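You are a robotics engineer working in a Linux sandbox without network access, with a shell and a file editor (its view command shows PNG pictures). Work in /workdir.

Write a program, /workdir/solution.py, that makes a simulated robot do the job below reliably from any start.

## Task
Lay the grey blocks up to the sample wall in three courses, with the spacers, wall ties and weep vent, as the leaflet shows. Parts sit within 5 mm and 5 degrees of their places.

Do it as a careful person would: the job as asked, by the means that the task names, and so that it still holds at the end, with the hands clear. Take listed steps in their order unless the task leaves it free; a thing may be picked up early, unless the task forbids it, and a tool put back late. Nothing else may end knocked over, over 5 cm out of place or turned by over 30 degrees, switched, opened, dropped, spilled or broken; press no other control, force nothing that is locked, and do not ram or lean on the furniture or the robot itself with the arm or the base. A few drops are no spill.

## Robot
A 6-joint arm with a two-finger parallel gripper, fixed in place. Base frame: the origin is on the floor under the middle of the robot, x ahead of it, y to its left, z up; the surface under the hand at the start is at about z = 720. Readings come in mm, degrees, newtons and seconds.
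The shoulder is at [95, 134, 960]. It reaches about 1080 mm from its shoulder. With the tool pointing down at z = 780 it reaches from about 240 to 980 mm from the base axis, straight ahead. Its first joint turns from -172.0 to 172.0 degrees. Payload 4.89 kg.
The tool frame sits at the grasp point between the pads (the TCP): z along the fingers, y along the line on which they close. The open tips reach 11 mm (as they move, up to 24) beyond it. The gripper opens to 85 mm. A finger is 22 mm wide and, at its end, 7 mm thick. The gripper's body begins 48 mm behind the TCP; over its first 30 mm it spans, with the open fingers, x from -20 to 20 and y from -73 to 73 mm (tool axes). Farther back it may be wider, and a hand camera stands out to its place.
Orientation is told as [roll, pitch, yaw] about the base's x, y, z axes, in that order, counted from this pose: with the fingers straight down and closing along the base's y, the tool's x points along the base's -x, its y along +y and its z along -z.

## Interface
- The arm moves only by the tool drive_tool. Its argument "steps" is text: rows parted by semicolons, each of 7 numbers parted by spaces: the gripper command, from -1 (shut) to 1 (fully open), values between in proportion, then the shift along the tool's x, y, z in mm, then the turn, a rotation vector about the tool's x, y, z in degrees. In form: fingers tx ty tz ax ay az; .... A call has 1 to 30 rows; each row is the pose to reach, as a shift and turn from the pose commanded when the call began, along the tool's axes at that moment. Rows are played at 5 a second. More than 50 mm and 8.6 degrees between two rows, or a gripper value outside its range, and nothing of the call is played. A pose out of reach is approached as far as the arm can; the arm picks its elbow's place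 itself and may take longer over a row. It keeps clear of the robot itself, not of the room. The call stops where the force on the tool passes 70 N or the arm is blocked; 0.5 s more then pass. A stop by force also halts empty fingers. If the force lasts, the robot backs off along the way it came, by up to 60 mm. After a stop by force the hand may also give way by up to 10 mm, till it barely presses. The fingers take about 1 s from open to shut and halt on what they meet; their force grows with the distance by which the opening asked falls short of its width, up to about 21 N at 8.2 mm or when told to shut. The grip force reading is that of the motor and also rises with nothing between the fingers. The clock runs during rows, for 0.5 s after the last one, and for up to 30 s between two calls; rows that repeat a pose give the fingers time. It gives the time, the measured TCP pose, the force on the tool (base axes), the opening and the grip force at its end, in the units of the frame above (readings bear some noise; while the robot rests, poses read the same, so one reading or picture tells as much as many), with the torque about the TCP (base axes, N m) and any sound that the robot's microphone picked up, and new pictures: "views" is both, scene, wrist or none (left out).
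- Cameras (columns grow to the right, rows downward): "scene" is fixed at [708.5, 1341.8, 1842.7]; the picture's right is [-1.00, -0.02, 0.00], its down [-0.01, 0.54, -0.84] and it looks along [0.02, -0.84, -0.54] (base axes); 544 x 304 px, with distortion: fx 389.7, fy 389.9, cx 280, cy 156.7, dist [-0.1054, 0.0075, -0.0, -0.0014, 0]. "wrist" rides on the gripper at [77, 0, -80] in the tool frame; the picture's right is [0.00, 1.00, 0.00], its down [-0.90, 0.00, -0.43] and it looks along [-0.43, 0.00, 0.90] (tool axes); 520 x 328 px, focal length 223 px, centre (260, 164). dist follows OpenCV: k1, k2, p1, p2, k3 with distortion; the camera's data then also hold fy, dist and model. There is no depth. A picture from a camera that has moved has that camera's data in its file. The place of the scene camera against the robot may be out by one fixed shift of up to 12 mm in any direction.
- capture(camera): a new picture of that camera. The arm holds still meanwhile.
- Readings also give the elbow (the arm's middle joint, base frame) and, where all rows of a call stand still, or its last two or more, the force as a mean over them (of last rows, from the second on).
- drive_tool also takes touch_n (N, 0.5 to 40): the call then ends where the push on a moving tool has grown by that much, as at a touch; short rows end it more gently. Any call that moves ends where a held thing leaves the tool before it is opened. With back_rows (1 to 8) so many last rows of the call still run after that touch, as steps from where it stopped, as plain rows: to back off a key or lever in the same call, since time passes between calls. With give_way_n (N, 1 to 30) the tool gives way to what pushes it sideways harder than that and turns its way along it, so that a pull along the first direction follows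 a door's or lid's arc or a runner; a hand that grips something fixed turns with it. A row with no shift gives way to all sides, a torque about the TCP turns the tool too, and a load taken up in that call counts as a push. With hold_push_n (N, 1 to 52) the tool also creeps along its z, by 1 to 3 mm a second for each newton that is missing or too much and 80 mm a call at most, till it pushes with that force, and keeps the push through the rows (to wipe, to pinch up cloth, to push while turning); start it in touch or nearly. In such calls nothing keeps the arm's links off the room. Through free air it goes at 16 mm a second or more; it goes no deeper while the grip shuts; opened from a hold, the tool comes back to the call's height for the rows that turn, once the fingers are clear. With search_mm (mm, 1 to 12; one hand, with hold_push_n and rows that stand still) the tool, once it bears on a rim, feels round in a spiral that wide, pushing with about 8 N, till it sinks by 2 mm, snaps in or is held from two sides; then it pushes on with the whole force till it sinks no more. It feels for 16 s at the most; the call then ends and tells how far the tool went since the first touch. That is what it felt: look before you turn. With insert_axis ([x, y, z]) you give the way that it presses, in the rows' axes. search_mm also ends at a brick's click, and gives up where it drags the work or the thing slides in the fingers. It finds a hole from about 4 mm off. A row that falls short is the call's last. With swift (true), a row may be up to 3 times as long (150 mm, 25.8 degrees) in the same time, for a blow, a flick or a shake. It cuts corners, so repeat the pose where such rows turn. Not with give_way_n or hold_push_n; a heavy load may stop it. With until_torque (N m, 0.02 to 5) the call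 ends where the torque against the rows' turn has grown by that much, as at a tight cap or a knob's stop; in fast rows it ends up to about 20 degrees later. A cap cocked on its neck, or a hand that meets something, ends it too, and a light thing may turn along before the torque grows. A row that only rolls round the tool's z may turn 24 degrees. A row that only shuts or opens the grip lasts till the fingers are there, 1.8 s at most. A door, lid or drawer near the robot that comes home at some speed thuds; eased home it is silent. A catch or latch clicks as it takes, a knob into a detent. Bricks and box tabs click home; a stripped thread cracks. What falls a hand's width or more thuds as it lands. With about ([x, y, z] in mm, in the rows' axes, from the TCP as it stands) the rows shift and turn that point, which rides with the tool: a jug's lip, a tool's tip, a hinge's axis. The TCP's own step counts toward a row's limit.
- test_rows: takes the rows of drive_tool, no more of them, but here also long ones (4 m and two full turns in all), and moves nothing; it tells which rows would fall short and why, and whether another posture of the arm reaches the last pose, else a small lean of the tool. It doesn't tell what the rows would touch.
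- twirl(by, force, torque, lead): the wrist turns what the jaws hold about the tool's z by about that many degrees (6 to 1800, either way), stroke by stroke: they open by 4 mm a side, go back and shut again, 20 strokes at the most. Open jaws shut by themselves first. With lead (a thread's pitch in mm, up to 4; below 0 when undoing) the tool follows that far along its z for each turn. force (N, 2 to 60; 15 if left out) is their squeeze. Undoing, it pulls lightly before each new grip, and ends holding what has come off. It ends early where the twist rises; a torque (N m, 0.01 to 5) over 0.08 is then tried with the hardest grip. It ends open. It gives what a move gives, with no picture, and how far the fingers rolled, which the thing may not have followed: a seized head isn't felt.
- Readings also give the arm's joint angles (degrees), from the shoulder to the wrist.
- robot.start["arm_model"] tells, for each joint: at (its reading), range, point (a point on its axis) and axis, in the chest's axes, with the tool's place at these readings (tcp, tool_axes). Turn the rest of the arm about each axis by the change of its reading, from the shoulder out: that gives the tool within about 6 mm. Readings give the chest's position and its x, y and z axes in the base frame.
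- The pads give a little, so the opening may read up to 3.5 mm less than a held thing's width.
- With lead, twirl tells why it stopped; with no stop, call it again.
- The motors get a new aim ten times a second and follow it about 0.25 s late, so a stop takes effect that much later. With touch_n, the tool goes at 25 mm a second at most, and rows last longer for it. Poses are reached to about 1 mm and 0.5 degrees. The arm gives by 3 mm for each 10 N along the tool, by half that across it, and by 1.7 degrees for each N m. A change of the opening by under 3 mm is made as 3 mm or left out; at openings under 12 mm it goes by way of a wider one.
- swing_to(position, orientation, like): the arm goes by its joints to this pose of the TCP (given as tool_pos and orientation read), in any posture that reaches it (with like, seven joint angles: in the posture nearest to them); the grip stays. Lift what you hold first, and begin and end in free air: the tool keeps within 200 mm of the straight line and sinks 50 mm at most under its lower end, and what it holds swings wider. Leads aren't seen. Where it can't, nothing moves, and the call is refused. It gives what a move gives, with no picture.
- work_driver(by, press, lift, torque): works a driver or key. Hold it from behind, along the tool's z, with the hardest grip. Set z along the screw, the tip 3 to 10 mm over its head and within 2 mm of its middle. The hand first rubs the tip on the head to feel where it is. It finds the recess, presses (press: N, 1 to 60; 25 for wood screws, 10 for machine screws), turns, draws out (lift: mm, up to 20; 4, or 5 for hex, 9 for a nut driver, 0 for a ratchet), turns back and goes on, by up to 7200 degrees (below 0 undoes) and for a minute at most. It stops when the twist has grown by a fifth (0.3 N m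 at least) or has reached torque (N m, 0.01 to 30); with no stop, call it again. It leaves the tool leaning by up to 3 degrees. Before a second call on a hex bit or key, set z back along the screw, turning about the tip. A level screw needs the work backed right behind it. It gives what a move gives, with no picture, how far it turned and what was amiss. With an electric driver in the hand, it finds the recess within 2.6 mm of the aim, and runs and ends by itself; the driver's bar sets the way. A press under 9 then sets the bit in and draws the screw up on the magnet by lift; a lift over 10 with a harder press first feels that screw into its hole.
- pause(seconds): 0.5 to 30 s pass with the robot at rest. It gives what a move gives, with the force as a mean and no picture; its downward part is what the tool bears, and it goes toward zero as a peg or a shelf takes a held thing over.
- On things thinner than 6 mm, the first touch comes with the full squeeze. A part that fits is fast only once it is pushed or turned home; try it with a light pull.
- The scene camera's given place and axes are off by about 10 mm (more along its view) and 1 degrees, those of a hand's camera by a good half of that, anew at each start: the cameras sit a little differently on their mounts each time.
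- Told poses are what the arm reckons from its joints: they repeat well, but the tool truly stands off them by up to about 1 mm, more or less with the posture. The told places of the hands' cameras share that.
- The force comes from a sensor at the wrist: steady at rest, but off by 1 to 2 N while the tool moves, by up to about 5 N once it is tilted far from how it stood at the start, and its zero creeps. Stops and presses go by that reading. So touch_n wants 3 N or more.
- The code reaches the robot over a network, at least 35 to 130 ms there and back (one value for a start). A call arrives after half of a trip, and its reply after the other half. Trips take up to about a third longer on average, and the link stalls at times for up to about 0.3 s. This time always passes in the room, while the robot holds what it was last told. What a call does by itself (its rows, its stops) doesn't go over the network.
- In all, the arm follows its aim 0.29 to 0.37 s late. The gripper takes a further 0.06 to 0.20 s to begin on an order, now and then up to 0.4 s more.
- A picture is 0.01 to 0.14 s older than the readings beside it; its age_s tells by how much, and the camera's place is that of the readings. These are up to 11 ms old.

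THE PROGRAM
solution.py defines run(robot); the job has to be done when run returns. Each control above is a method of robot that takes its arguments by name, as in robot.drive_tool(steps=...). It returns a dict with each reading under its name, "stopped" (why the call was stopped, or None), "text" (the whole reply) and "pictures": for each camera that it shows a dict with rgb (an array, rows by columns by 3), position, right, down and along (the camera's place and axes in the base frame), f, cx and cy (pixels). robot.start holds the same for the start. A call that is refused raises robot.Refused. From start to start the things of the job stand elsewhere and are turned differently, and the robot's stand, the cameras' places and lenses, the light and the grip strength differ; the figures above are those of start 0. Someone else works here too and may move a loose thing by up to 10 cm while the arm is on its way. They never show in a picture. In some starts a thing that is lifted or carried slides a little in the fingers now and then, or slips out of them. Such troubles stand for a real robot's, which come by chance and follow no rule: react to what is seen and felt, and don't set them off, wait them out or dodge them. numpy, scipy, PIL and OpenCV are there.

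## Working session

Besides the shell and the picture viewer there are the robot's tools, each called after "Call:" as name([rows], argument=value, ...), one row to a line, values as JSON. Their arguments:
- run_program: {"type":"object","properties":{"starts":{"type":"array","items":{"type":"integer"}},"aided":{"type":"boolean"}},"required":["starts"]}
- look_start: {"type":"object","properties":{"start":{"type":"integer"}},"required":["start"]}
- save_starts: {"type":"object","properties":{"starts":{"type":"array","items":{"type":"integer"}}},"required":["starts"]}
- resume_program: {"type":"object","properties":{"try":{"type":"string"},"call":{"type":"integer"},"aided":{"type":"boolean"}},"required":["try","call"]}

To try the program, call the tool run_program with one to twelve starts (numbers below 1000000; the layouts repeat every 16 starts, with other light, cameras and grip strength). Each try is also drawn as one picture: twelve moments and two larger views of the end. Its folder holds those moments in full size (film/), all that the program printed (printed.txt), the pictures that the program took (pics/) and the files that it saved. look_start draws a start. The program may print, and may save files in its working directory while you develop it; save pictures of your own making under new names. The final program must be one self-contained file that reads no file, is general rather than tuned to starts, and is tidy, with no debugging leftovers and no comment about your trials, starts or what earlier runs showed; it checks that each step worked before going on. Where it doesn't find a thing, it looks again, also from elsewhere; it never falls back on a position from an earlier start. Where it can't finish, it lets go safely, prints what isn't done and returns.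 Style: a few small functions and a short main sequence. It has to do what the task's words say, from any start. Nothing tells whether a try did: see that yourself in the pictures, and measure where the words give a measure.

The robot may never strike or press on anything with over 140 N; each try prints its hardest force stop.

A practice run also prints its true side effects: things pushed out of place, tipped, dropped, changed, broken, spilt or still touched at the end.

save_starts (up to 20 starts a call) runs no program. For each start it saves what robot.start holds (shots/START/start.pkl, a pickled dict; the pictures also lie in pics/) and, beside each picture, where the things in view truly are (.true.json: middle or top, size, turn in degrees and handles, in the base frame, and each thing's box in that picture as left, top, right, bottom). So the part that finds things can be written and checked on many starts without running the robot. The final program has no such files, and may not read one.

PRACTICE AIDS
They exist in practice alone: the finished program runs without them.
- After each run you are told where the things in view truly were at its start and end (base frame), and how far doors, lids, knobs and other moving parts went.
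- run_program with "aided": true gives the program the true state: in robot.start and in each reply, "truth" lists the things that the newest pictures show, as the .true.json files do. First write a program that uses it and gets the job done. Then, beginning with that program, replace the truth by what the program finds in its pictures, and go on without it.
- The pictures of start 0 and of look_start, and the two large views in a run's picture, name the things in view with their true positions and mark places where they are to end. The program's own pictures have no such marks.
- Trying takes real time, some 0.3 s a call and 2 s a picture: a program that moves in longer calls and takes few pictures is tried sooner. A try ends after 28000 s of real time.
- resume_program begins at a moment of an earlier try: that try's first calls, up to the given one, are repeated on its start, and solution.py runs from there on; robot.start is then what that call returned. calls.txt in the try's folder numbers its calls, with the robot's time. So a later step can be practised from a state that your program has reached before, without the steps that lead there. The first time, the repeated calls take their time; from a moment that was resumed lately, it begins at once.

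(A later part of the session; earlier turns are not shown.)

```bash
cd /workdir && cat src/e_find.py src/f_site.py
```

```text
# ---------------------------------------------------------------- finding the things in pictures

LEVEL, ASKEW, STILL = (3, 3, 0, 0, 0, 3), (2, 2, 3, 4, 4, 2), (1, 1, 0.5, 0.5, 0.5, 1)
CLEAR, SURE, LIKELY, FAINT = 0.5, 0.42, 0.35, 0.25


def best_fits(views, edges, guesses, spread, blockers=(), pivot=UPRIGHT):
    """(quality, pose) for each guess, best first."""
    poses = [refine(views, edges, T, spread, blockers, pivot) for T in guesses]
    return sorted(((quality(views, edges, T, blockers), T) for T in poses), key=lambda fit: -fit[0])


def overlaps(part, others, depth=5.0):
    core = np.array([middle[:3, 3] for middle, _ in part.boxes])
    return any(distance_to(other.boxes, np.vstack([part.points, core])).min() < -depth for other in others)


def is_apart(points, parts):
    return all(distance_to(part.boxes, points).mean() > 10 for part in parts)


def spot_wall(view):
    """(quality, rough pose) of the sample wall in one picture."""
    area = shift(*view.eye[:2], BENCH_Z), (-700, 700), (-700, 700)
    guesses = spot([view], WALL_TOP, area, range(0, 360, 3), 6, step=4)
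    return max(best_fits([view], WALL_TOP, guesses, (5, 5, 8, 0, 0, 2)), key=lambda fit: fit[0], default=(0, None))


def find_blocks(views, area, blockers, known):
    found = []
    for kind in BLOCKS:
        guesses = spot(views, kind.edges, area, range(0, 180, 4), 12, blockers)
        for grade, T in best_fits(views, kind.edges, guesses, LEVEL, blockers):
            if grade > CLEAR and not overlaps(Part(kind, T), known + found):
                found.append(Part(kind, T))
    return found


def slab_fits(views, kind, area, levels, blockers, known):
    """(quality, pose) for blocks or vents that lie on any of their faces, or lean."""
    guesses = []
    for lie, level in itertools.product(kind.lies, levels):
        centred = lie @ inverse(kind.middle)
        x, y, z = apply(centred, kind.points).max(0)
        face = rectangle((-x, x), (-y, y), level + 2 * z, 4)
        guesses += [T @ shift(z=level + z) @ centred for T in spot(views, face, area, range(0, 180, 6), 12, blockers, 3)]
    guesses = [T for T in guesses if not overlaps(Part(kind, T), known, 15)]
    for T in sorted(guesses, key=lambda T: -quality(views, kind.hull, T, blockers))[:15]:
        for spread in (6, 6, 8, 12, 12, 8), (3, 3, 3, 5, 5, 3):
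            T = refine(views, kind.hull, T, spread, blockers, kind.middle)
        yield quality(views, kind.hull, T, blockers), T


def spacer_fits(views, kind, area, levels, blockers, known):
    """(quality, pose) for the red things; they stand, or lie on the rim of their flange."""
    for level in levels:
        grid = level_grid(*area, level + STUD + JOINT / 2, 4)
        red = smoothed(mean_of([redness(view.rectified(grid, blockers)) for view in views], prior=0.3), 2.5)
        for index in peaks(red, 9, 0.45):
            guesses = [shift(*grid[index]) @ lie @ inverse(kind.middle) for lie in kind.lies]
            if is_apart(Part(kind, guesses[0]).points, known):
                fits = best_fits(views, kind.edges, guesses[:1], (3, 3, 0, 0, 0, 0), blockers)
                if fits[0][0] < SURE:
                    fits += best_fits(views, kind.edges, guesses, (3, 3, 5, 10, 10, 0), blockers, kind.middle)
                grade, T = max(fits, key=lambda fit: fit[0])
                known = known + [Part(kind, T)] * int(grade > SURE)
                yield grade, T


TIE_LEG = wire((-TIE_LENGTH / 2, 0, 0), (TIE_LENGTH / 2, 0, 0))
TIE_LINES = np.vstack([wire(a, b, spacing=spacing) for (a, b), spacing in zip(tie_wires(), (8, 5, 2, 5, 8))])


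def tie_grade(views, T, blockers):
    return (quality(views, TIE_LINES, T, blockers, wire_field()) + quality(views, TIE.edges, T, blockers)) / 2


def tie_on_leg(views, leg, blockers, floor):
    """(quality, pose) of the tie that has one of its legs there, with its loop towards the leg's -x."""
    poses = np.array([leg @ turn(x=roll) @ shift(TIE_LENGTH / 2 + along, side * TIE_HALF_WIDTH)
                      for along in (-12, -6, 0, 6, 12) for roll in range(0, 360, 10) for side in (-1, 1)])
    score = mean_of(np.hstack([evidence(view, TIE_LINES, poses, wire_field(), 1.5) for view in views]), 1)
    lowest = (poses[:, 2, :3] @ TIE_LINES[:, :3].T + poses[:, 2, 3:]).min(1)
    score += 0.01 * poses[:, 2, 2] - 0.003 * np.maximum(floor - lowest, 0)
    T = refine(views, TIE_LINES, poses[score.argmax()], (4, 2, 3, 6, 3, 2), blockers, TIE_MIDDLE, (1.5, 0), wire_field())
    return tie_grade(views, T, blockers), T


def tie_fits(views, kind, area, levels, blockers, known):
    """(quality, pose) for the bright lines, each taken for a leg of a tie."""
    legs = [T @ shift(z=z) for z in np.unique(np.add.outer(levels, (3, 14)))
            for T in spot(views, TIE_LEG + z * np.eye(13)[2], area, range(0, 180, 5), 20, blockers, finder=wire_field())]
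    legs = [leg for leg in legs if is_apart(apply(leg, TIE_LEG[:, :3]), known)]
    for leg in sorted(legs, key=lambda T: -quality(views, TIE_LEG, T, blockers, wire_field()))[:30]:
        leg = refine(views, TIE_LEG, leg, (8, 3, 8, 0, 10, 3), blockers, blurs=(1.5, 0), finder=wire_field())
        yield from (tie_on_leg(views, leg @ half, blockers, area[0][2, 3]) for half in about_z(180))


FITS = {SPACER: spacer_fits, FULL: slab_fits, HALF: slab_fits, VENT: slab_fits, TIE: tie_fits}


def find_rack(views, area, blockers):
    return best_fits(views, RACK_EDGES, spot(views, RACK_EDGES, area, range(0, 360, 4), 3, blockers), LEVEL, blockers)[0][1]


def cues(part, view):
    """The outlines by which a part is measured from near by, each with its finder."""
    found = [(part.edges, crest_field)]
    if part.kind is SPACER:
        found.append((SPACER.edges, red_field))
    if part.kind is TIE:
        pixels = WIRE * view.focal / np.linalg.norm(view.eye - part.middle)
        found.append((np.vstack([TIE_LINES] * 2), wire_field(round(np.clip(pixels / 2, 0.8, 3), 1))))
    return found


def fit_part(views, part, spread, blockers, pivot):
    """(quality, pose) of a part; it is taken to be where it is thought to be unless elsewhere fits clearly better."""
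    seen = [(view, visible(view, edges, part.pose, blockers), finder) for view in views for edges, finder in cues(part, view)]
    searches = ((1, 0), 0.25), ((3, 1.5, 0, 0), 1), ((6, 3, 1.5, 0, 0), 2)
    _, T = max((climb(seen, part.pose, spread, pivot, *search, 0.004) for search in searches), key=lambda fit: fit[0])
    return mean_of(np.hstack([evidence(view, edges, T[None], finder)[0] for view, edges, finder in seen]), prior=5), T


WALL_MIDDLE = shift(0, 120, 100)


def sighting(view, wall):
    """(quality, points of the sample wall, their pixels) in one picture."""
    T = refine([view], WALL_EDGES, wall, (8, 8, 8, 0, 0, 1), moved(wall, TALL_BOXES), WALL_MIDDLE, (6, 3, 1.5))
    T = refine([view], WALL_EDGES, T, (1.5, 1.5, 2, 0.5, 0.5, 0.5), moved(T, TALL_BOXES), WALL_MIDDLE, (1.5, 0, 0))
    edges = visible(view, WALL_EDGES, T, moved(T, TALL_BOXES))
    points = edges[evidence(view, edges, T[None])[0] > 0.4, :3]
    return quality([view], WALL_EDGES, T, moved(T, TALL_BOXES)), points, view.project(apply(T, points))


def calibrate(views, wall):
    """The wall's pose and the correction of the camera's mount, from views of the wall from several sides."""
    def placed(x):
        return wall @ shift(*x[6:9]) @ turn(z=x[9])

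    def misfit(x):
        errors = [view.project(apply(view.camera @ inverse(view.told @ nudge(x[:6])) @ placed(x), points)) - pixels
                  for view, _, points, pixels in seen]
        return np.r_[np.vstack(errors).ravel(), x[:3] / 10, x[3:6]]
    x = np.zeros(10)
    for _ in range(2):
        seen = [(view, *sighting(view, placed(x))) for view in (View(*old.shot, x[:6]) for old in views)]
        seen = [entry for entry in seen if entry[1] > 0.4]
        if len(seen) < 4:
            raise Trouble("the sample wall is not seen clearly")
        x = least_squares(misfit, x, loss="soft_l1", f_scale=0.4).x
    return placed(x), x[:6]
DEBUG=[]  #dev


# ---------------------------------------------------------------- moving about and looking

# A viewpoint is a target in the wall's frame and the bearing, lean and distance from which it is seen.
WALL_VIEWS = [((0, 110, 100), 90, 10, 330), ((-40, 100, 100), 20, 25, 260), ((0, 60, 100), -40, 0, 240),
              ((0, 90, 100), 90, 40, 300), ((0, 100, 100), 90, 5, 220), ((40, 100, 100), 160, 25, 260),
              ((0, 40, 100), 230, 0, 240)]
BENCH_VIEWS = [((-350, -80, 0), 180, 15, 400), ((-380, 150, 0), 170, 28, 430), ((-370, 230, 0), 110, 30, 430),
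               ((-380, 60, 0), 100, 25, 420), ((-80, -70, 0), 90, 10, 400), ((150, -70, 0), 90, 10, 400),
               ((400, 80, 0), 100, 25, 380), ((380, 280, 0), 90, 20, 380), ((400, 170, 0), 0, 22, 380),
               ((380, -60, 0), 20, 20, 380)]
LOOKOUT = 550, -150, 1230
LOOKING_DOWN = frame([[0, 1, 0], [1, 0, 0], [0, 0, -1]], 0)
HEADROOM = box(*BENCH, (0, BLOCK_HEIGHT))


class Site:
    """The robot and what it knows of the bench. The pose of `held` is in the tool's frame, `left` tells for each kind
    where one was last left or lost, `tried` lists the tool's poses of all grips so far, and `spared` boxes near which
    nothing may be put."""

    def __init__(self, robot):
        self.robot, self.arm, self.mount = robot, Arm(robot), np.zeros(6)
        self.camera = inverse(self.arm.tool) @ self.view(robot.start).told
        self.wall, self.rack, self.loose, self.laid, self.held, self.surveyed = None, [], [], [], None, False
        self.left, self.tried, self.spared = {}, [], []

    def view(self, reply):
        return View(reply["pictures"]["wrist"], self.arm.tool, self.arm.opening, self.mount)

    def snap(self):
        return self.view(self.robot.capture(camera="wrist"))

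    def wanted(self, kind):
        """How many parts of a kind are still to be laid."""
        return sum(other is kind for other, _ in STEPS[len(self.laid):])

    def missing(self, kind):
        return self.wanted(kind) > sum(part.kind is kind for part in self.loose)

    def obstacles(self, but=None):
        parts = [part for part in self.loose + self.laid if part is not but]
        return moved(self.wall, ROOM_BOXES) + self.rack + boxes_of(parts)

    def blockers(self):
        """What is big enough to hide a part."""
        blocks = [part for part in self.loose + self.laid if part.kind in BLOCKS]
        return moved(self.wall, TALL_BOXES) + self.rack + boxes_of(blocks)

    def airspace(self):
        """The obstacles, and the layer over the bench in which anything may lie."""
        return self.obstacles() + moved(self.wall, [HEADROOM])

    def go(self, *stops, **options):
        """Drives straight from stop to stop; it is trouble if anything ends the move."""
        legs, step = zip((self.arm.tool, *stops), stops), 28 if self.held else 40
        stopped = self.arm.play([T for a, b in legs for T in self.arm.path(a, b, step)], **options)
        if stopped:
            raise Trouble(stopped)


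def imagined(site, **changes):
    other = copy.copy(site)
    vars(other).update(changes)
    return other


def boxes_of(parts):
    return [one for part in parts for one in part.boxes]


def waypoints(site, T):
    """Poses above T and drawn back from it, towards the robot or the front of the bench."""
    inwards, front = unit((site.arm.shoulder - T[:3, 3]) * [1, 1, 0]), -site.wall[:3, 1]
    rises = {max(0, site.wall[2, 3] + height - T[2, 3]) for height in (0, 160, 230, 300)}
    backs = 0 * front, 60 * inwards, 200 * inwards, 100 * front, 300 * front, 100 * (front - site.wall[:3, 0])
    return [shift(*back + rise * UP) @ T for rise in rises for back in backs]


def travel(site, goal):
    """Goes through free air by the shortest way that leaves room, over anything that may lie on the bench."""
    arm, start, obstacles = site.arm, site.arm.tool, site.airspace()

    def room(T):
        return arm.clearance(T, round(arm.asked), obstacles, site.held.points if site.held else NO_LOAD)

    def risk(a, b):
        total = 0
        for T in arm.path(a, b, step=15, angle=5):
            if (free := room(T)) < least:
                return np.inf
            total += max(0, 20 - free) ** 2 / 4
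        return total
    least = min(room(start), room(goal), 4) - 3
    stops = [start, goal] + [T for end in (start, goal) for T in waypoints(site, end) if room(T) > 4]
    queue, reached = [(0, 0, True, (0,))], set()
    while queue and queue[0][0] < np.inf:
        _, cost, checked, way = heapq.heappop(queue)
        here = stops[way[-1]]
        if way[-1] in reached:
            continue
        if not checked:
            cost += risk(stops[way[-2]], here)
            heapq.heappush(queue, (cost + gap(here, goal)[0], cost, True, way))
        elif here is goal:
            return site.go(*[stops[index] for index in way[1:]])
        else:
            reached.add(way[-1])
            for index, T in enumerate(stops):
                more = cost + 40 + gap(here, T)[0]
                heapq.heappush(queue, (more + gap(T, goal)[0], more, False, way + (index,)))
    raise Trouble("there is no clear way for the arm")


def look(site, viewpoints, points=NO_LOAD):
    """Pictures from as near to the viewpoints as there is room for, and from where the points are least hidden."""
    views, obstacles, blockers = [], site.airspace(), site.blockers()
    for target, bearing, lean, distance in viewpoints:
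        choices = []
        for more, steeper in itertools.product(range(-60, 61, 15), range(-20, 31, 10)):
            camera = (site.wall @ shift(*target) @ turn(z=bearing + more) @ turn(y=-lean - steeper) @ LOOKING_DOWN
                      @ shift(z=-distance))
            if site.arm.clearance(T := camera @ inverse(site.camera), FULL_OPEN, obstacles) > 15:
                hidden = mean_of(hidden_by(blockers, points, camera[:3, 3]))
                choices.append((abs(more) / 15 + abs(steeper) / 10 + 15 * hidden, T))
        if choices:
            travel(site, min(choices, key=lambda choice: choice[0])[1])
            views.append(site.snap())
    return views


def look_at(site, part):
    target = apply(inverse(site.wall), part.middle)
    return look(site, [(target, bearing, 25, 210) for bearing in (10, 90, 170)], part.points)


def find_wall(site):
    """Finds the sample wall from high up, then measures it and the camera's mount from near by."""
    for swing in (0, -45, 45, -90, 90):
        site.go(shift(*LOOKOUT) @ turn(z=swing) @ turn(y=-12) @ frame(DOWNWARD, 0))
        grade, site.wall = spot_wall(site.snap())
        if grade < CLEAR:
            continue
        grade, site.wall = spot_wall(*look(site, [((0, 60, 100), 90, 15, 420)]))
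        if grade > CLEAR:
            site.wall, site.mount = calibrate(look(site, WALL_VIEWS), site.wall)
            return
    raise Trouble("the sample wall is not to be seen")


def could_lie(site, part):
    """Whether a part is over the bench, on something, not inside anything and not one that is known already."""
    known = site.laid + site.loose
    return (distance_to([box(*BENCH, (-12, 300), site.wall)], part.points).mean() < -8
            and -13 < distance_to(site.obstacles(), part.points).min() < 10 and is_apart(part.points, known)
            and all(np.linalg.norm(part.middle - other.middle) > 42 for other in known if other.kind is part.kind))


def ranked(site, kind, fits, least):
    """(quality, part) for the fits that are good enough and possible, best first."""
    found = []
    for grade, T in sorted(fits, key=lambda fit: -fit[0]):
        if grade > least and could_lie(imagined(site, loose=site.loose + [part for _, part in found]), Part(kind, T)):
            found.append((grade, Part(kind, T)))
    return found


def candidates(site, kind, views, area, levels):
    return ranked(site, kind, FITS[kind](views, kind, area, levels, site.blockers(), site.laid + site.loose), FAINT)


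def nearest_reading(site, part):
    """The vent looks the same from both ends; it is taken to have turned as little as it can."""
    if part.kind is VENT:
        readings = [part.pose @ VENT.middle @ turn(*half) @ inverse(VENT.middle) for half in 180 * np.eye(4, 3)]
        part.pose = min(readings, key=lambda T: gap(T, site.left[VENT])[1])
    return part


def examine(site, guess):
    """The parts of its kind that a closer look shows at or near a guess, however they lie; best first."""
    views, (x, y, _) = look_at(site, guess), apply(inverse(site.wall), guess.middle)
    if not views:
        return []
    site = imagined(site, loose=[part for part in site.loose if part is not guess])
    area = site.wall, (x - 170, x + 170), (y - 170, y + 170)
    others = [part for _, part in candidates(site, guess.kind, views, area, range(0, 150, 20))[:3]]
    (grade, T), *fits = (fit_part(views, part, ASKEW, site.blockers(), part.pivot) for part in [guess] + others)
    found = ranked(site, guess.kind, [(grade + 0.03, T)] + fits, guess.kind.plain + 0.07)
    LOG(site, f"examine {np.round([grade] + [g for g, _ in fits], 2).tolist()}", guess, views, found[0][1].pose if found else T, found[0][0] if found else grade)  #dev
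    return [nearest_reading(site, part) for _, part in found]


def admit(site, parts):
    for part in parts:
        if site.missing(part.kind) and could_lie(site, part):
            site.loose.append(part)


def gather(site, kind, views, area):
    """Finds the parts of a kind that are still missing, with a closer look where one was left or is seen faintly."""
    fits = candidates(site, kind, views, area, (0, 20))
    admit(site, [part for grade, part in fits if grade > SURE and kind in (SPACER, TIE)])
    if site.missing(kind) and kind in site.left:
        admit(site, examine(site, Part(kind, site.left[kind])))
    for _, guess in [fit for fit in fits if could_lie(site, fit[1])][:3]:
        if site.missing(kind):
            admit(site, examine(site, guess))


def survey(site, swing=0):
    """Finds the rack and all loose parts anew; `swing` turns the bearings for another look."""
    site.arm.asked = FULL_OPEN
    views = look(site, [(target, bearing + swing, *rest) for target, bearing, *rest in BENCH_VIEWS])
    area, site.loose, site.rack = (site.wall, (-590, 590), (-260, 440)), [], []
    rack = find_rack(views, area, site.blockers())
    site.loose, site.rack = find_blocks(views, area, site.blockers(), site.laid), moved(rack, RACK_BOXES)
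    site.left.setdefault(VENT, rack @ RACKED[0].pose)
    for slot in RACKED:
        grade, T = fit_part(views, Part(slot.kind, rack @ slot.pose), STILL, site.blockers(), slot.pivot)
        DEBUG.append((slot.kind.name, round(float(grade), 2)))  #dev
        admit(site, [Part(slot.kind, T)] if grade > slot.kind.plain else [])
    for kind in FITS:
        if site.missing(kind):
            gather(site, kind, views, area)
    site.surveyed = True
    LOG(site, "survey", views=views)  #dev
```

```bash
cd /workdir && cat src/g_plan.py src/h_act.py src/z_dev.py
```

```text
# ---------------------------------------------------------------- choosing how to take a part

Plan = namedtuple("Plan", "cost part grip opening goal action", defaults=(None, "lay"))
NO_PLAN = Plan(np.inf, None, None, None)
APPROACH = 70.0
SLACK = 10.0
EASY = 11.0
KEEP_FREE = box((-199, 199), (-28, 113), (0, 300))


def crowding(room):
    """The cost of having only that much room."""
    return np.inf if room < 1.5 else max(0, 8 - room)


def way_in(T):
    return [T @ shift(z=-back) for back in (APPROACH, 40, 20, 0)]


def hover_height(site, kind, goal):
    return max(kind.entry + 20, site.wall[2, 3] + APPROACH - Part(kind, goal).points[:, 2].min())


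def approaches(site, part, one, obstacles):
    """Plans without a goal for one grip, with the fingers opened more or less wide."""
    T = part.pose @ one.pose
    if T[2, 2] > -0.4 or (shut := crowding(site.arm.clearance(T, one.width, obstacles))) == np.inf:
        return
    failures = sum(max(gap(T, old)) < 12 for old in site.tried if abs(old - T).max() < 12)
    for play in (26, 16, 9):
        opening = min(one.width + play, FULL_OPEN)
        room = min(site.arm.clearance(pose, opening, obstacles) for pose in way_in(T))
        cost = one.cost + tilt(T) / 10 + max(shut, crowding(room)) + (26 - play) / 6 + 4 * failures
        if cost < np.inf:
            yield Plan(cost, part, one, opening)


def ways_to_take(site, part, grips):
    """Plans without a goal, cheapest first, for those grips that the hand can come to; the grips go by their cost."""
    obstacles, waiting = site.obstacles(part), []
    for one in grips:
        while waiting and waiting[0].cost <= one.cost:
            yield waiting.pop(0)
        waiting = sorted([*waiting, *approaches(site, part, one, obstacles)], key=lambda plan: plan.cost)
    yield from waiting


def ways_out(site, plan):
    """The ways to lift a part that leave room: straight up, or out of its seat and then back along the fingers."""
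    kind, T, obstacles = plan.part.kind, plan.part.pose @ plan.grip.pose, site.obstacles(plan.part)
    free, load = shift(z=kind.entry + 3) @ T, apply(inverse(plan.grip.pose), kind.points)
    for way in UP, -T[:3, 2]:
        poses = [shift(*share * (APPROACH - kind.entry) * way) @ free for share in (0, 0.5, 1)]
        if all(site.arm.clearance(pose, plan.grip.width, obstacles, load) > 0 for pose in poses):
            yield poses[::2]


def can_lift(site, plan):
    return any(ways_out(site, plan))


def room_to_put(site, kind, goal, hold, width, but=None):
    """The room for the hand where it leaves a part that it holds like that."""
    T, obstacles = shift(z=kind.drop) @ goal @ inverse(hold), site.obstacles(but)
    poses = way_in(T) + [shift(z=hover_height(site, kind, goal)) @ T]
    return min(site.arm.clearance(T, width, obstacles), *(site.arm.clearance(pose, width + SLACK, obstacles) for pose in poses))


def best_plan(site, part, goals):
    """The cheapest way to take the part and put it at one of the goals."""
    best = NO_PLAN
    for plan in ways_to_take(site, part, part.kind.grips) if goals else ():
        if plan.cost >= best.cost:
            break
        one = plan.grip
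        for goal in goals if can_lift(site, plan) else ():
            room = room_to_put(site, part.kind, goal, inverse(one.pose), one.width, part)
            twist = site.arm.roll(goal @ one.pose) - site.arm.roll(part.pose @ one.pose)
            cost = plan.cost + max(crowding(room) - 4, 0) + abs(twist) / 180 + tilt(goal @ one.pose) / 30
            if cost < best.cost:
                best = plan._replace(cost=cost, goal=goal)
    return best


def in_the_way(site):
    zone = moved(site.wall, [KEEP_FREE])
    return [part for part in site.loose if distance_to(zone, part.points).min() < 4]


def taking_cost(site, part, dearest=np.inf):
    plans = ways_to_take(site, part, [one for one in part.kind.grips if one.cost < dearest])
    return next((plan.cost for plan in plans if can_lift(site, plan)), np.inf)


def at_last_turn(site, kind, loose):
    """The site as it will be when the last part of a kind is to be laid."""
    last = max(index for index, (other, _) in enumerate(STEPS) if other is kind)
    return imagined(site, loose=loose, laid=[Part(other, site.wall @ T) for other, T in STEPS[:last]])


def on_bench(site, kind, T):
    """The pose T, raised or lowered till the part touches the bench."""
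    return shift(z=site.wall[2, 3] - Part(kind, T).points[:, 2].min()) @ T


def least_cost(part):
    """The cost of the cheapest grip from above that keeps the fingertips off what the part lies on."""
    floor = part.points[:, 2].min()
    return next((one.cost for one in part.kind.grips
                 if (T := part.pose @ one.pose)[2, 2] < -0.85 and T[2, 3] - tip_reach(one.width) > floor + 1), 20)


def free_places(site, kind, attitudes, near, liking_room):
    """Poses, turned like one of the attitudes, in which a part would lie free on the bench and be easy to take.
    Those near a point come first and, the more so with `liking_room`, those with much room."""
    spots = level_grid(site.wall, (-480, 481), (-170, 251), 28, 30).reshape(-1, 3)
    obstacles, zone, bench = site.obstacles(), moved(site.wall, [KEEP_FREE]) + site.spared, moved(site.wall, [HEADROOM])
    room = np.minimum(distance_to([one for one in obstacles if is_raised(site, one)], spots), 90)
    easy = least_cost(Part(kind, attitudes[0])) + 4.5
    for place in spots[np.argsort(np.linalg.norm(spots - near, axis=1) - liking_room * room)]:
        for attitude in attitudes:
            part = Part(kind, on_bench(site, kind, frame(attitude[:3, :3], place) @ inverse(kind.middle)))
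            footprint = part.points * [1, 1, 0] + place[2] * UP
            if distance_to(obstacles, footprint).min() > 20 and distance_to(bench, footprint).max() < -20 \
                    and distance_to(zone, footprint).min() > 45 and taking_cost(site, part, easy) < easy + 3.5:
                yield part.pose


def is_raised(site, one_box):
    return corners(one_box)[:, 2].max() > site.wall[2, 3] + 1


def resting_places(site, part, rest):
    later = at_last_turn(site, part.kind, [other for other in site.loose if other is not part])
    attitudes = [site.wall @ yaw @ rest for yaw in about_z(90)]
    return itertools.islice(free_places(later, part.kind, attitudes, apply(site.wall, (0, -170, 0)), 10), 16)


def aside_plan(site, part):
    """A way to move a part to a free place, as nearly right way up as can be."""
    for rest in part.kind.rests if taking_cost(site, part) < np.inf else ():
        plan = best_plan(site, part, list(resting_places(site, part, rest)))
        if plan.part:
            return plan._replace(cost=plan.cost + 4, action="set aside")
    return NO_PLAN


def slant(end, pitch, roll, flip):
    """A leaning grip, good only for sliding: one pad bears on the block's far top edge, the other tip on its near side."""
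    far, beyond = np.copysign(0.5, roll), 12 + 11 * abs(np.sin(np.radians(pitch)))
    width = round((BLOCK_WIDTH + beyond * abs(np.sin(np.radians(roll)))) / np.cos(np.radians(roll)))
    anchor = shift(end, far * BLOCK_WIDTH, BLOCK_HEIGHT) @ turn(x=roll) @ shift(0, -far * width, -beyond)
    return Grip(grip(anchor, width, 0, pitch).pose @ turn(z=180 * (flip > 0)), width, 8 + abs(pitch) / 10 + abs(roll) / 5)


def slants(site, block):
    """The best leaning grips, found by narrowing in on those that leave room."""
    def cost(shares):
        one = slant(*shares * span)
        room = site.arm.clearance(block.pose @ one.pose, one.width + 9, obstacles)
        return one.cost + 2 * max(0, 10 - room) + 10 * (shares[0] * shares[1] < -0.2)
    span, obstacles = np.array([block.kind.points[:, 0].max() - 14, 62, 33, 1]), site.obstacles(block)
    random, best = np.random.default_rng(0), []
    tried = random.uniform(-1, 1, (3000, 4))
    for scatter in (0.15, 0.07, 0.03):
        best = sorted([*best, *tried], key=cost)[:30]
        tried = np.clip(np.repeat(best, 20, 0) + scatter * random.standard_normal((600, 4)), -1, 1)
    return sorted((slant(*shares * span) for shares in best), key=lambda one: one.cost)


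def slide_plan(site, block):
    """A way to slide a block that cannot be lifted where it lies to where it can."""
    site = imagined(site, loose=[other for other in site.loose if other is not block])
    obstacles, takes = site.obstacles(), list(ways_to_take(site, block, slants(site, block)))[:15]
    beside = [one for one in obstacles if is_raised(site, one)]
    least, best = min(distance_to(beside, block.points).min() - 1, 8), NO_PLAN
    nearer = block.pose[:3, 3] + 90 * unit((site.arm.shoulder - block.pose[:3, 3]) * [1, 1, 0])
    goals = free_places(site, block.kind, [block.pose @ turn(z=yaw) for yaw in (0, -25, 25)], nearer, 1)
    for plan, goal in itertools.product(takes, itertools.islice(goals, 20 if takes else 0)):
        way = site.arm.path(block.pose @ plan.grip.pose, goal @ plan.grip.pose, step=15)
        load = apply(inverse(plan.grip.pose), block.kind.points)
        cost = plan.cost + np.linalg.norm(goal[:3, 3] - nearer) / 60 + gap(block.pose, goal)[1] / 15
        if cost < best.cost and all(distance_to(beside, apply(T, load)).min() > least for T in way) \
                and all(site.arm.clearance(T, plan.opening, obstacles) > 1.5 for T in way + way_in(way[-1])):
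            best = plan._replace(cost=cost, goal=goal, action="slide")
    return best


def plan_for(site, part, goals):
    """A way to lay the part, or else to bring it to where it can be laid from."""
    plan = best_plan(site, part, goals)
    if not plan.part:
        plan = aside_plan(site, part)
    if plan.cost > EASY and part.kind in BLOCKS:
        plan = min(plan, slide_plan(site, part), key=lambda plan: plan.cost)
    return plan


def room_plan(site, part):
    """A way to move off the nearest neighbour that keeps a part from being taken."""
    site = imagined(site, spared=[box((-90, 90), (-90, 90), (-90, 90), shift(*part.middle))])
    near = sorted((other for other in site.loose if other is not part and other.kind is not VENT),
                  key=lambda other: distance_to(other.boxes, part.points).min())
    plans = (plan_for(site, other, []) for other in near if distance_to(other.boxes, part.points).min() < 150)
    return next((plan for plan in plans if plan.part), NO_PLAN)


def choose(site, parts, goals):
    """The plan for the part that would lose most by waiting, as the growing wall bars the way to it,
    or that lies nearest to one for which there is no plan yet."""
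    def gain(plan):
        later = at_last_turn(site, plan.part.kind, [part for part in site.loose if part.kind is not plan.part.kind])
        apart = min((gap(plan.part.pose, part.pose)[0] for part in stuck), default=0)
        return min(taking_cost(later, plan.part), 30) - 1.2 * plan.cost - apart / 20
    plans = [plan_for(site, part, goals) for part in parts]
    stuck = [part for part, plan in zip(parts, plans) if not plan.part]
    if len(stuck) == len(parts):
        return room_plan(site, parts[0])
    return max((plan for plan in plans if plan.part), key=gain)


# ---------------------------------------------------------------- taking and laying

def confirm(site, part, views, spread, within):
    """Measures a part again; it is trouble if it is not there any more."""
    grade, T = fit_part(views, part, spread, site.obstacles(part), part.pivot)
    LOG(site, "confirm", part, views, T, grade)  #dev
    if grade < part.kind.plain or np.linalg.norm(Part(part.kind, T).points - part.points, axis=1).mean() > within:
        raise Trouble(f"the {part.kind.name} is not where it was")
    part.pose = T


def inspect(site, part):
    """Measures a part from three sides if it is thin or lies askew; tells whether it did."""
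    if part.kind not in (TIE, VENT) and tilt(part.pose) < 5:
        return False
    found = examine(site, part)
    if not found:
        raise Trouble(f"the {part.kind.name} is not where it was")
    part.pose = found[0].pose
    return True


def grasp(site, plan):
    """Comes to the part, sees that it is still between the fingers and shuts them."""
    part, arm, kind = plan.part, site.arm, plan.part.kind
    site.tried.append(part.pose @ plan.grip.pose)
    arm.asked = plan.opening
    travel(site, way_in(part.pose @ plan.grip.pose)[0])
    confirm(site, part, [site.snap()], kind.sliding, 8)
    site.go(part.pose @ plan.grip.pose @ shift(z=20 - APPROACH))
    site.go(part.pose @ plan.grip.pose, touch_n=5)
    confirm(site, part, [site.snap()], kind.sliding, 4)
    arm.set_fingers(0)
    LOG(site, f"shut {arm.opening} of {plan.grip.width:.0f}")  #dev
    if not min(plan.grip.width, BLOCK_WIDTH) - 6 < arm.opening < plan.grip.width + 5:
        raise Trouble(f"the {kind.name} is not in the fingers")


def take(site, plan):
    """Grasps the part and lifts it out."""
    grasp(site, plan)
    part, arm = plan.part, site.arm
    off = inverse(arm.tool) @ part.pose @ plan.grip.pose
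    way = next(ways_out(site, plan), [shift(z=APPROACH) @ arm.tool])
    site.loose.remove(part)
    site.held = Part(part.kind, shift(off[0, 3], 0, off[2, 3]) @ turn(y=rotation_vector(off)[1]) @ inverse(plan.grip.pose))
    site.go(*way)


def slide(site, plan):
    """Grasps a block and draws it along the bench."""
    grasp(site, plan)
    site.go(plan.goal @ plan.grip.pose, touch_n=30)
    release(site, plan.opening)
    plan.part.pose = plan.goal
    confirm(site, plan.part, [site.snap()], (5, 5, 0, 0, 0, 4), 20)


def measure_held(site):
    """Sees how the part sits in the fingers now, and gives its pose; it may have sunk or swung between the pads."""
    view, held = site.snap(), site.held

    def fit(sink, pitch):
        hold = turn(y=pitch * held.kind.slipping[4]) @ held.pose
        part = Part(held.kind, shift(z=-sink) @ view.tool @ hold)
        return fit_part([view], part, held.kind.slipping, site.obstacles(), inverse(part.pose) @ view.tool)
    grade, T = fit(0, 0)
    if grade < held.kind.plain + 0.08:
        others = itertools.starmap(fit, itertools.product((0, 8, 16), (0, -3, 3, -6, 6, -10, 10)))
        grade, T = max([(grade, T)] + [(more - 0.05, U) for more, U in others], key=lambda found: found[0])
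    LOG(site, "held", Part(held.kind, view.tool @ held.pose), [view], T, grade)  #dev
    if grade > held.kind.plain:
        held.pose = inverse(view.tool) @ T
    return view.tool @ held.pose


def is_seated(kind, T, goal):
    offsets = Part(kind, T).points - Part(kind, goal).points
    return np.linalg.norm(offsets.mean(0)[:2]) < 4.5 and offsets[:, 2].mean() < kind.drop + 3 and np.ptp(offsets[:, 2]) < 8


def release(site, opening=None):
    """Opens the fingers a little and draws them back."""
    site.arm.set_fingers(opening or site.arm.opening + SLACK)
    site.held = None
    site.go(site.arm.tool @ shift(z=-APPROACH))


def carry(site, goal):
    """Brings the held part above a place and sees how it is held."""
    travel(site, shift(z=hover_height(site, site.held.kind, goal)) @ goal @ inverse(site.held.pose))
    measure_held(site)


def lower(site, goal):
    """Lowers the held part till it touches."""
    arm, held, kind = site.arm, site.held, site.held.kind
    width = round(arm.opening)
    if room_to_put(site, kind, goal, held.pose, width) < -1:
        raise Trouble(f"the {kind.name} has slid too far in the fingers")
    target = goal @ inverse(held.pose)
    site.go(shift(z=kind.entry + 8) @ target)
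    site.go(shift(z=kind.entry + 4) @ target)
    stopped = arm.move(shift(z=-kind.touch / 2) @ target, touch_n=kind.touch)
    LOG(site, f"down {stopped and stopped[:60]} {(inverse(target) @ arm.tool)[:3, 3].round(1)}")  #dev
    if not arm.is_holding() or abs(arm.opening - width) > 5:
        raise Trouble(f"the {kind.name} has slipped")


def put(site, goal):
    """Sets the held part into its place, trying beside it if it rides on something, and lets go."""
    kind = site.held.kind
    carry(site, goal)
    for x, y in kind.play * np.array([(0, 0), (0, 0), (0, 1), (0, -1), (1, 0), (-1, 0), (0, 1.5), (0, -1.5)]):
        lower(site, goal @ shift(x, y))
        if is_seated(kind, measure_held(site), goal):
            return release(site)
        site.go(shift(z=kind.entry + 12) @ goal @ inverse(site.held.pose))
        measure_held(site)
    raise Trouble(f"the {kind.name} does not go into its place")


def set_down(site, goal):
    """Leaves the held part on the bench."""
    part = Part(site.held.kind, goal)
    carry(site, goal)
    lower(site, goal)
    release(site)
    site.loose.append(part)
    site.left[part.kind] = goal
    site.surveyed = abs(goal[2, 1]) < 0.1


def advance(site, kind, goal):
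    """Does the next thing that is needed to lay a part, first clearing the wall's ground; true once it is laid."""
    blocking = in_the_way(site)
    parts = blocking or [part for part in site.loose if part.kind is kind]
    if not parts:
        raise Trouble(f"no {kind.name} is to be seen")
    goals = [goal @ same for same in kind.turns if [part.kind for part in blocking] in ([], [kind])]
    plan = choose(site, parts, goals)
    if plan.part and inspect(site, plan.part):
        plan = plan_for(site, plan.part, goals if plan.part in parts else [])
    if not plan.part:
        raise Trouble(f"the {parts[0].kind.name} cannot be taken where it lies")
    LOG(site, f"plan {plan.action} {plan.part.kind.name} {apply(inverse(site.wall), plan.part.pose[:3, 3]).round()} cost {plan.cost:.1f} open {plan.opening:.0f} tilt {tilt(plan.part.pose @ plan.grip.pose):.0f} to {apply(inverse(site.wall), plan.goal[:3, 3]).round()}")  #dev
    if plan.action == "slide":
        return slide(site, plan)
    take(site, plan)
    if plan.action == "set aside":
        return set_down(site, plan.goal)
    put(site, plan.goal)
    part = Part(kind, plan.goal)
    confirm(site, part, [site.snap()], (2, 2, 1, 0, 0, kind.sliding[5]), 4)
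    site.laid.append(part)
    return True


def is_laid(site, kind, goal):
    """Whether a part that has gone missing is in its place after all; then it is counted as laid."""
    part = Part(kind, goal)
    site.loose = [other for other in site.loose if other.kind is not kind or not overlaps(other, [part], 0)]
    if not site.missing(kind):
        return False
    grade, T = fit_part(look_at(site, part), part, (2, 2, 2, 1, 1, 1), site.obstacles(), part.kind.middle)
    LOG(site, "is_laid", part, [], T, grade)  #dev
    seated = abs(Part(kind, T).points - part.points).max() < 4
    if grade > kind.plain + 0.1:
        (site.laid if seated else site.loose).append(Part(kind, T))
        return seated


def put_away(site):
    """Sets the held part on a free place, if need be just as it hangs."""
    held, arm = site.held, site.arm
    arm.move(shift(z=held.kind.entry + 12) @ arm.tool)
    rests = *held.kind.rests, inverse(site.wall) @ measure_held(site)
    for goal in itertools.chain(*(resting_places(site, held, rest) for rest in rests)):
        if room_to_put(site, held.kind, goal, held.pose, round(arm.opening)) > 1:
            return set_down(site, goal)
    raise Trouble(f"there is no free place for the {held.kind.name}")


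def get_clear(site):
    """Sets down what is still held and draws the hand back."""
    if site.held:
        site.left[site.held.kind] = site.arm.tool @ site.held.pose
        if site.arm.is_holding():
            return put_away(site)
    site.held = None
    if site.arm.clearance(site.arm.tool, round(site.arm.opening), site.airspace()) < 10:
        release(site)


def lay(site, kind, goal):
    for attempt in range(12):
        try:
            if not site.surveyed:
                get_clear(site)
                survey(site, (0, 25, -25)[attempt % 3])
                if attempt and is_laid(site, kind, goal):
                    return
            if advance(site, kind, goal):
                return
        except Trouble as trouble:
            print(f"looking again: {trouble}")
            site.surveyed = False
    raise Trouble(f"the {kind.name} could not be laid")


def goal_of(site, kind, place):
    """Where a part belongs; the vent goes midway between the two blocks as they really stand."""
    off = np.mean([(inverse(site.wall) @ part.pose)[0, 3] for part in site.laid]) if kind is VENT else 0
    return site.wall @ shift(off) @ place


def withdraw(site):
    """Lets go of whatever is held and takes the hand up out of the way."""
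    for _ in range(3):
        try:
            get_clear(site)
            return travel(site, shift(z=100) @ site.arm.tool)
        except Trouble as trouble:
            print(f"drawing back: {trouble}")
            if site.held:
                site.arm.move(shift(z=-300) @ site.arm.tool, touch_n=site.held.kind.touch)
                site.held = None
                site.arm.set_fingers(site.arm.opening + SLACK)


def run(robot):
    site = Site(robot)
    try:
        find_wall(site)
        for kind, place in STEPS:
            lay(site, kind, goal_of(site, kind, place))
    except Trouble as trouble:
        print(f"stopped: {trouble}; not laid:", ", ".join(kind.name for kind, _ in STEPS[len(site.laid):]))
    if site.wall is not None:
        withdraw(site)


import pickle as _pk
_EVENTS=[]
_print=print
def print(*a):
    _print(*a,file=open('log.txt','a'))
    if str(a[0]).startswith('stopped'): _print(*a)
_NAMES={'block':'slim block','half block':'slim half block','spacer':'joint spacer','tie':'wall tie','vent':'weep vent'}
def _fmt(site,T):
    L=inverse(site.wall)@T
    return ' '.join(f'{v:.1f}' for v in L[:3,3])+' | '+' '.join(f'{v:.1f}' for v in Rotation.from_matrix(L[:3,:3]).as_euler('xyz',degrees=True))
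def LOG(site,tag,part=None,views=(),T=None,grade=None):
    r=site.arm.reply; line=f"[{site.robot.n} t{r['time_s']:.0f}] {tag}"
    truth=site.robot.truth
    if tag=='survey':
        line+=' '+', '.join(f"{p.kind.name}({(inverse(site.wall)@p.pose)[0,3]:.0f},{(inverse(site.wall)@p.pose)[1,3]:.0f}{'' if tilt(p.pose)<3 else ',t%d'%tilt(p.pose)})" for p in site.loose)
    if part is not None:
        d=inverse(part.pose)@T
        line+=f" {part.kind.name} q{grade:.2f} at {_fmt(site,T)} d "+' '.join(f'{v:.1f}' for v in np.r_[d[:3,3],rotation_vector(d)])
        if truth:
            P=Part(part.kind,np.eye(4)).points; c=apply(T,(P.min(0)+P.max(0))/2)
            t=min(truth,key=lambda t:np.linalg.norm(c-t['centre']))
            line+=f" ERR {((c-t['centre'])@site.wall[:3,:3]).round(1)} yaw {(heading(T)-t['yaw']+45)%90-45:.1f} tilt {t.get('tilt')}"
    print(line)
    _EVENTS.append(dict(n=site.robot.n,tag=tag,wall=site.wall,mount=site.mount,rack=site.rack,truth=truth,T=T,grade=grade,
        part=part and (part.kind.name,part.pose),views=[({k:v for k,v in w.shot[0].items() if k!='rgb'},)+w.shot[1:] for w in views],
        loose=[(p.kind.name,p.pose) for p in site.loose if p is not part],laid=[(p.kind.name,p.pose) for p in site.laid]))
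class _Robot:
    truth=None
    def __init__(self,robot): self.robot,self.start,self.Refused,self.n=robot,robot.start,robot.Refused,0
    def __getattr__(self,name):
        def call(**k):
            self.n+=1; r=getattr(self.robot,name)(**k)
            if name=='capture': self.truth=r.get('truth')
            for p in (r.get('pictures') or {}).values(): p['n']=self.n
            return r
        return call
_run=run
def run(robot):
    np.set_printoptions(suppress=True,precision=1,linewidth=170)
    try: _run(_Robot(robot))
    finally: _pk.dump(_EVENTS,open('events.pkl','wb'))
```

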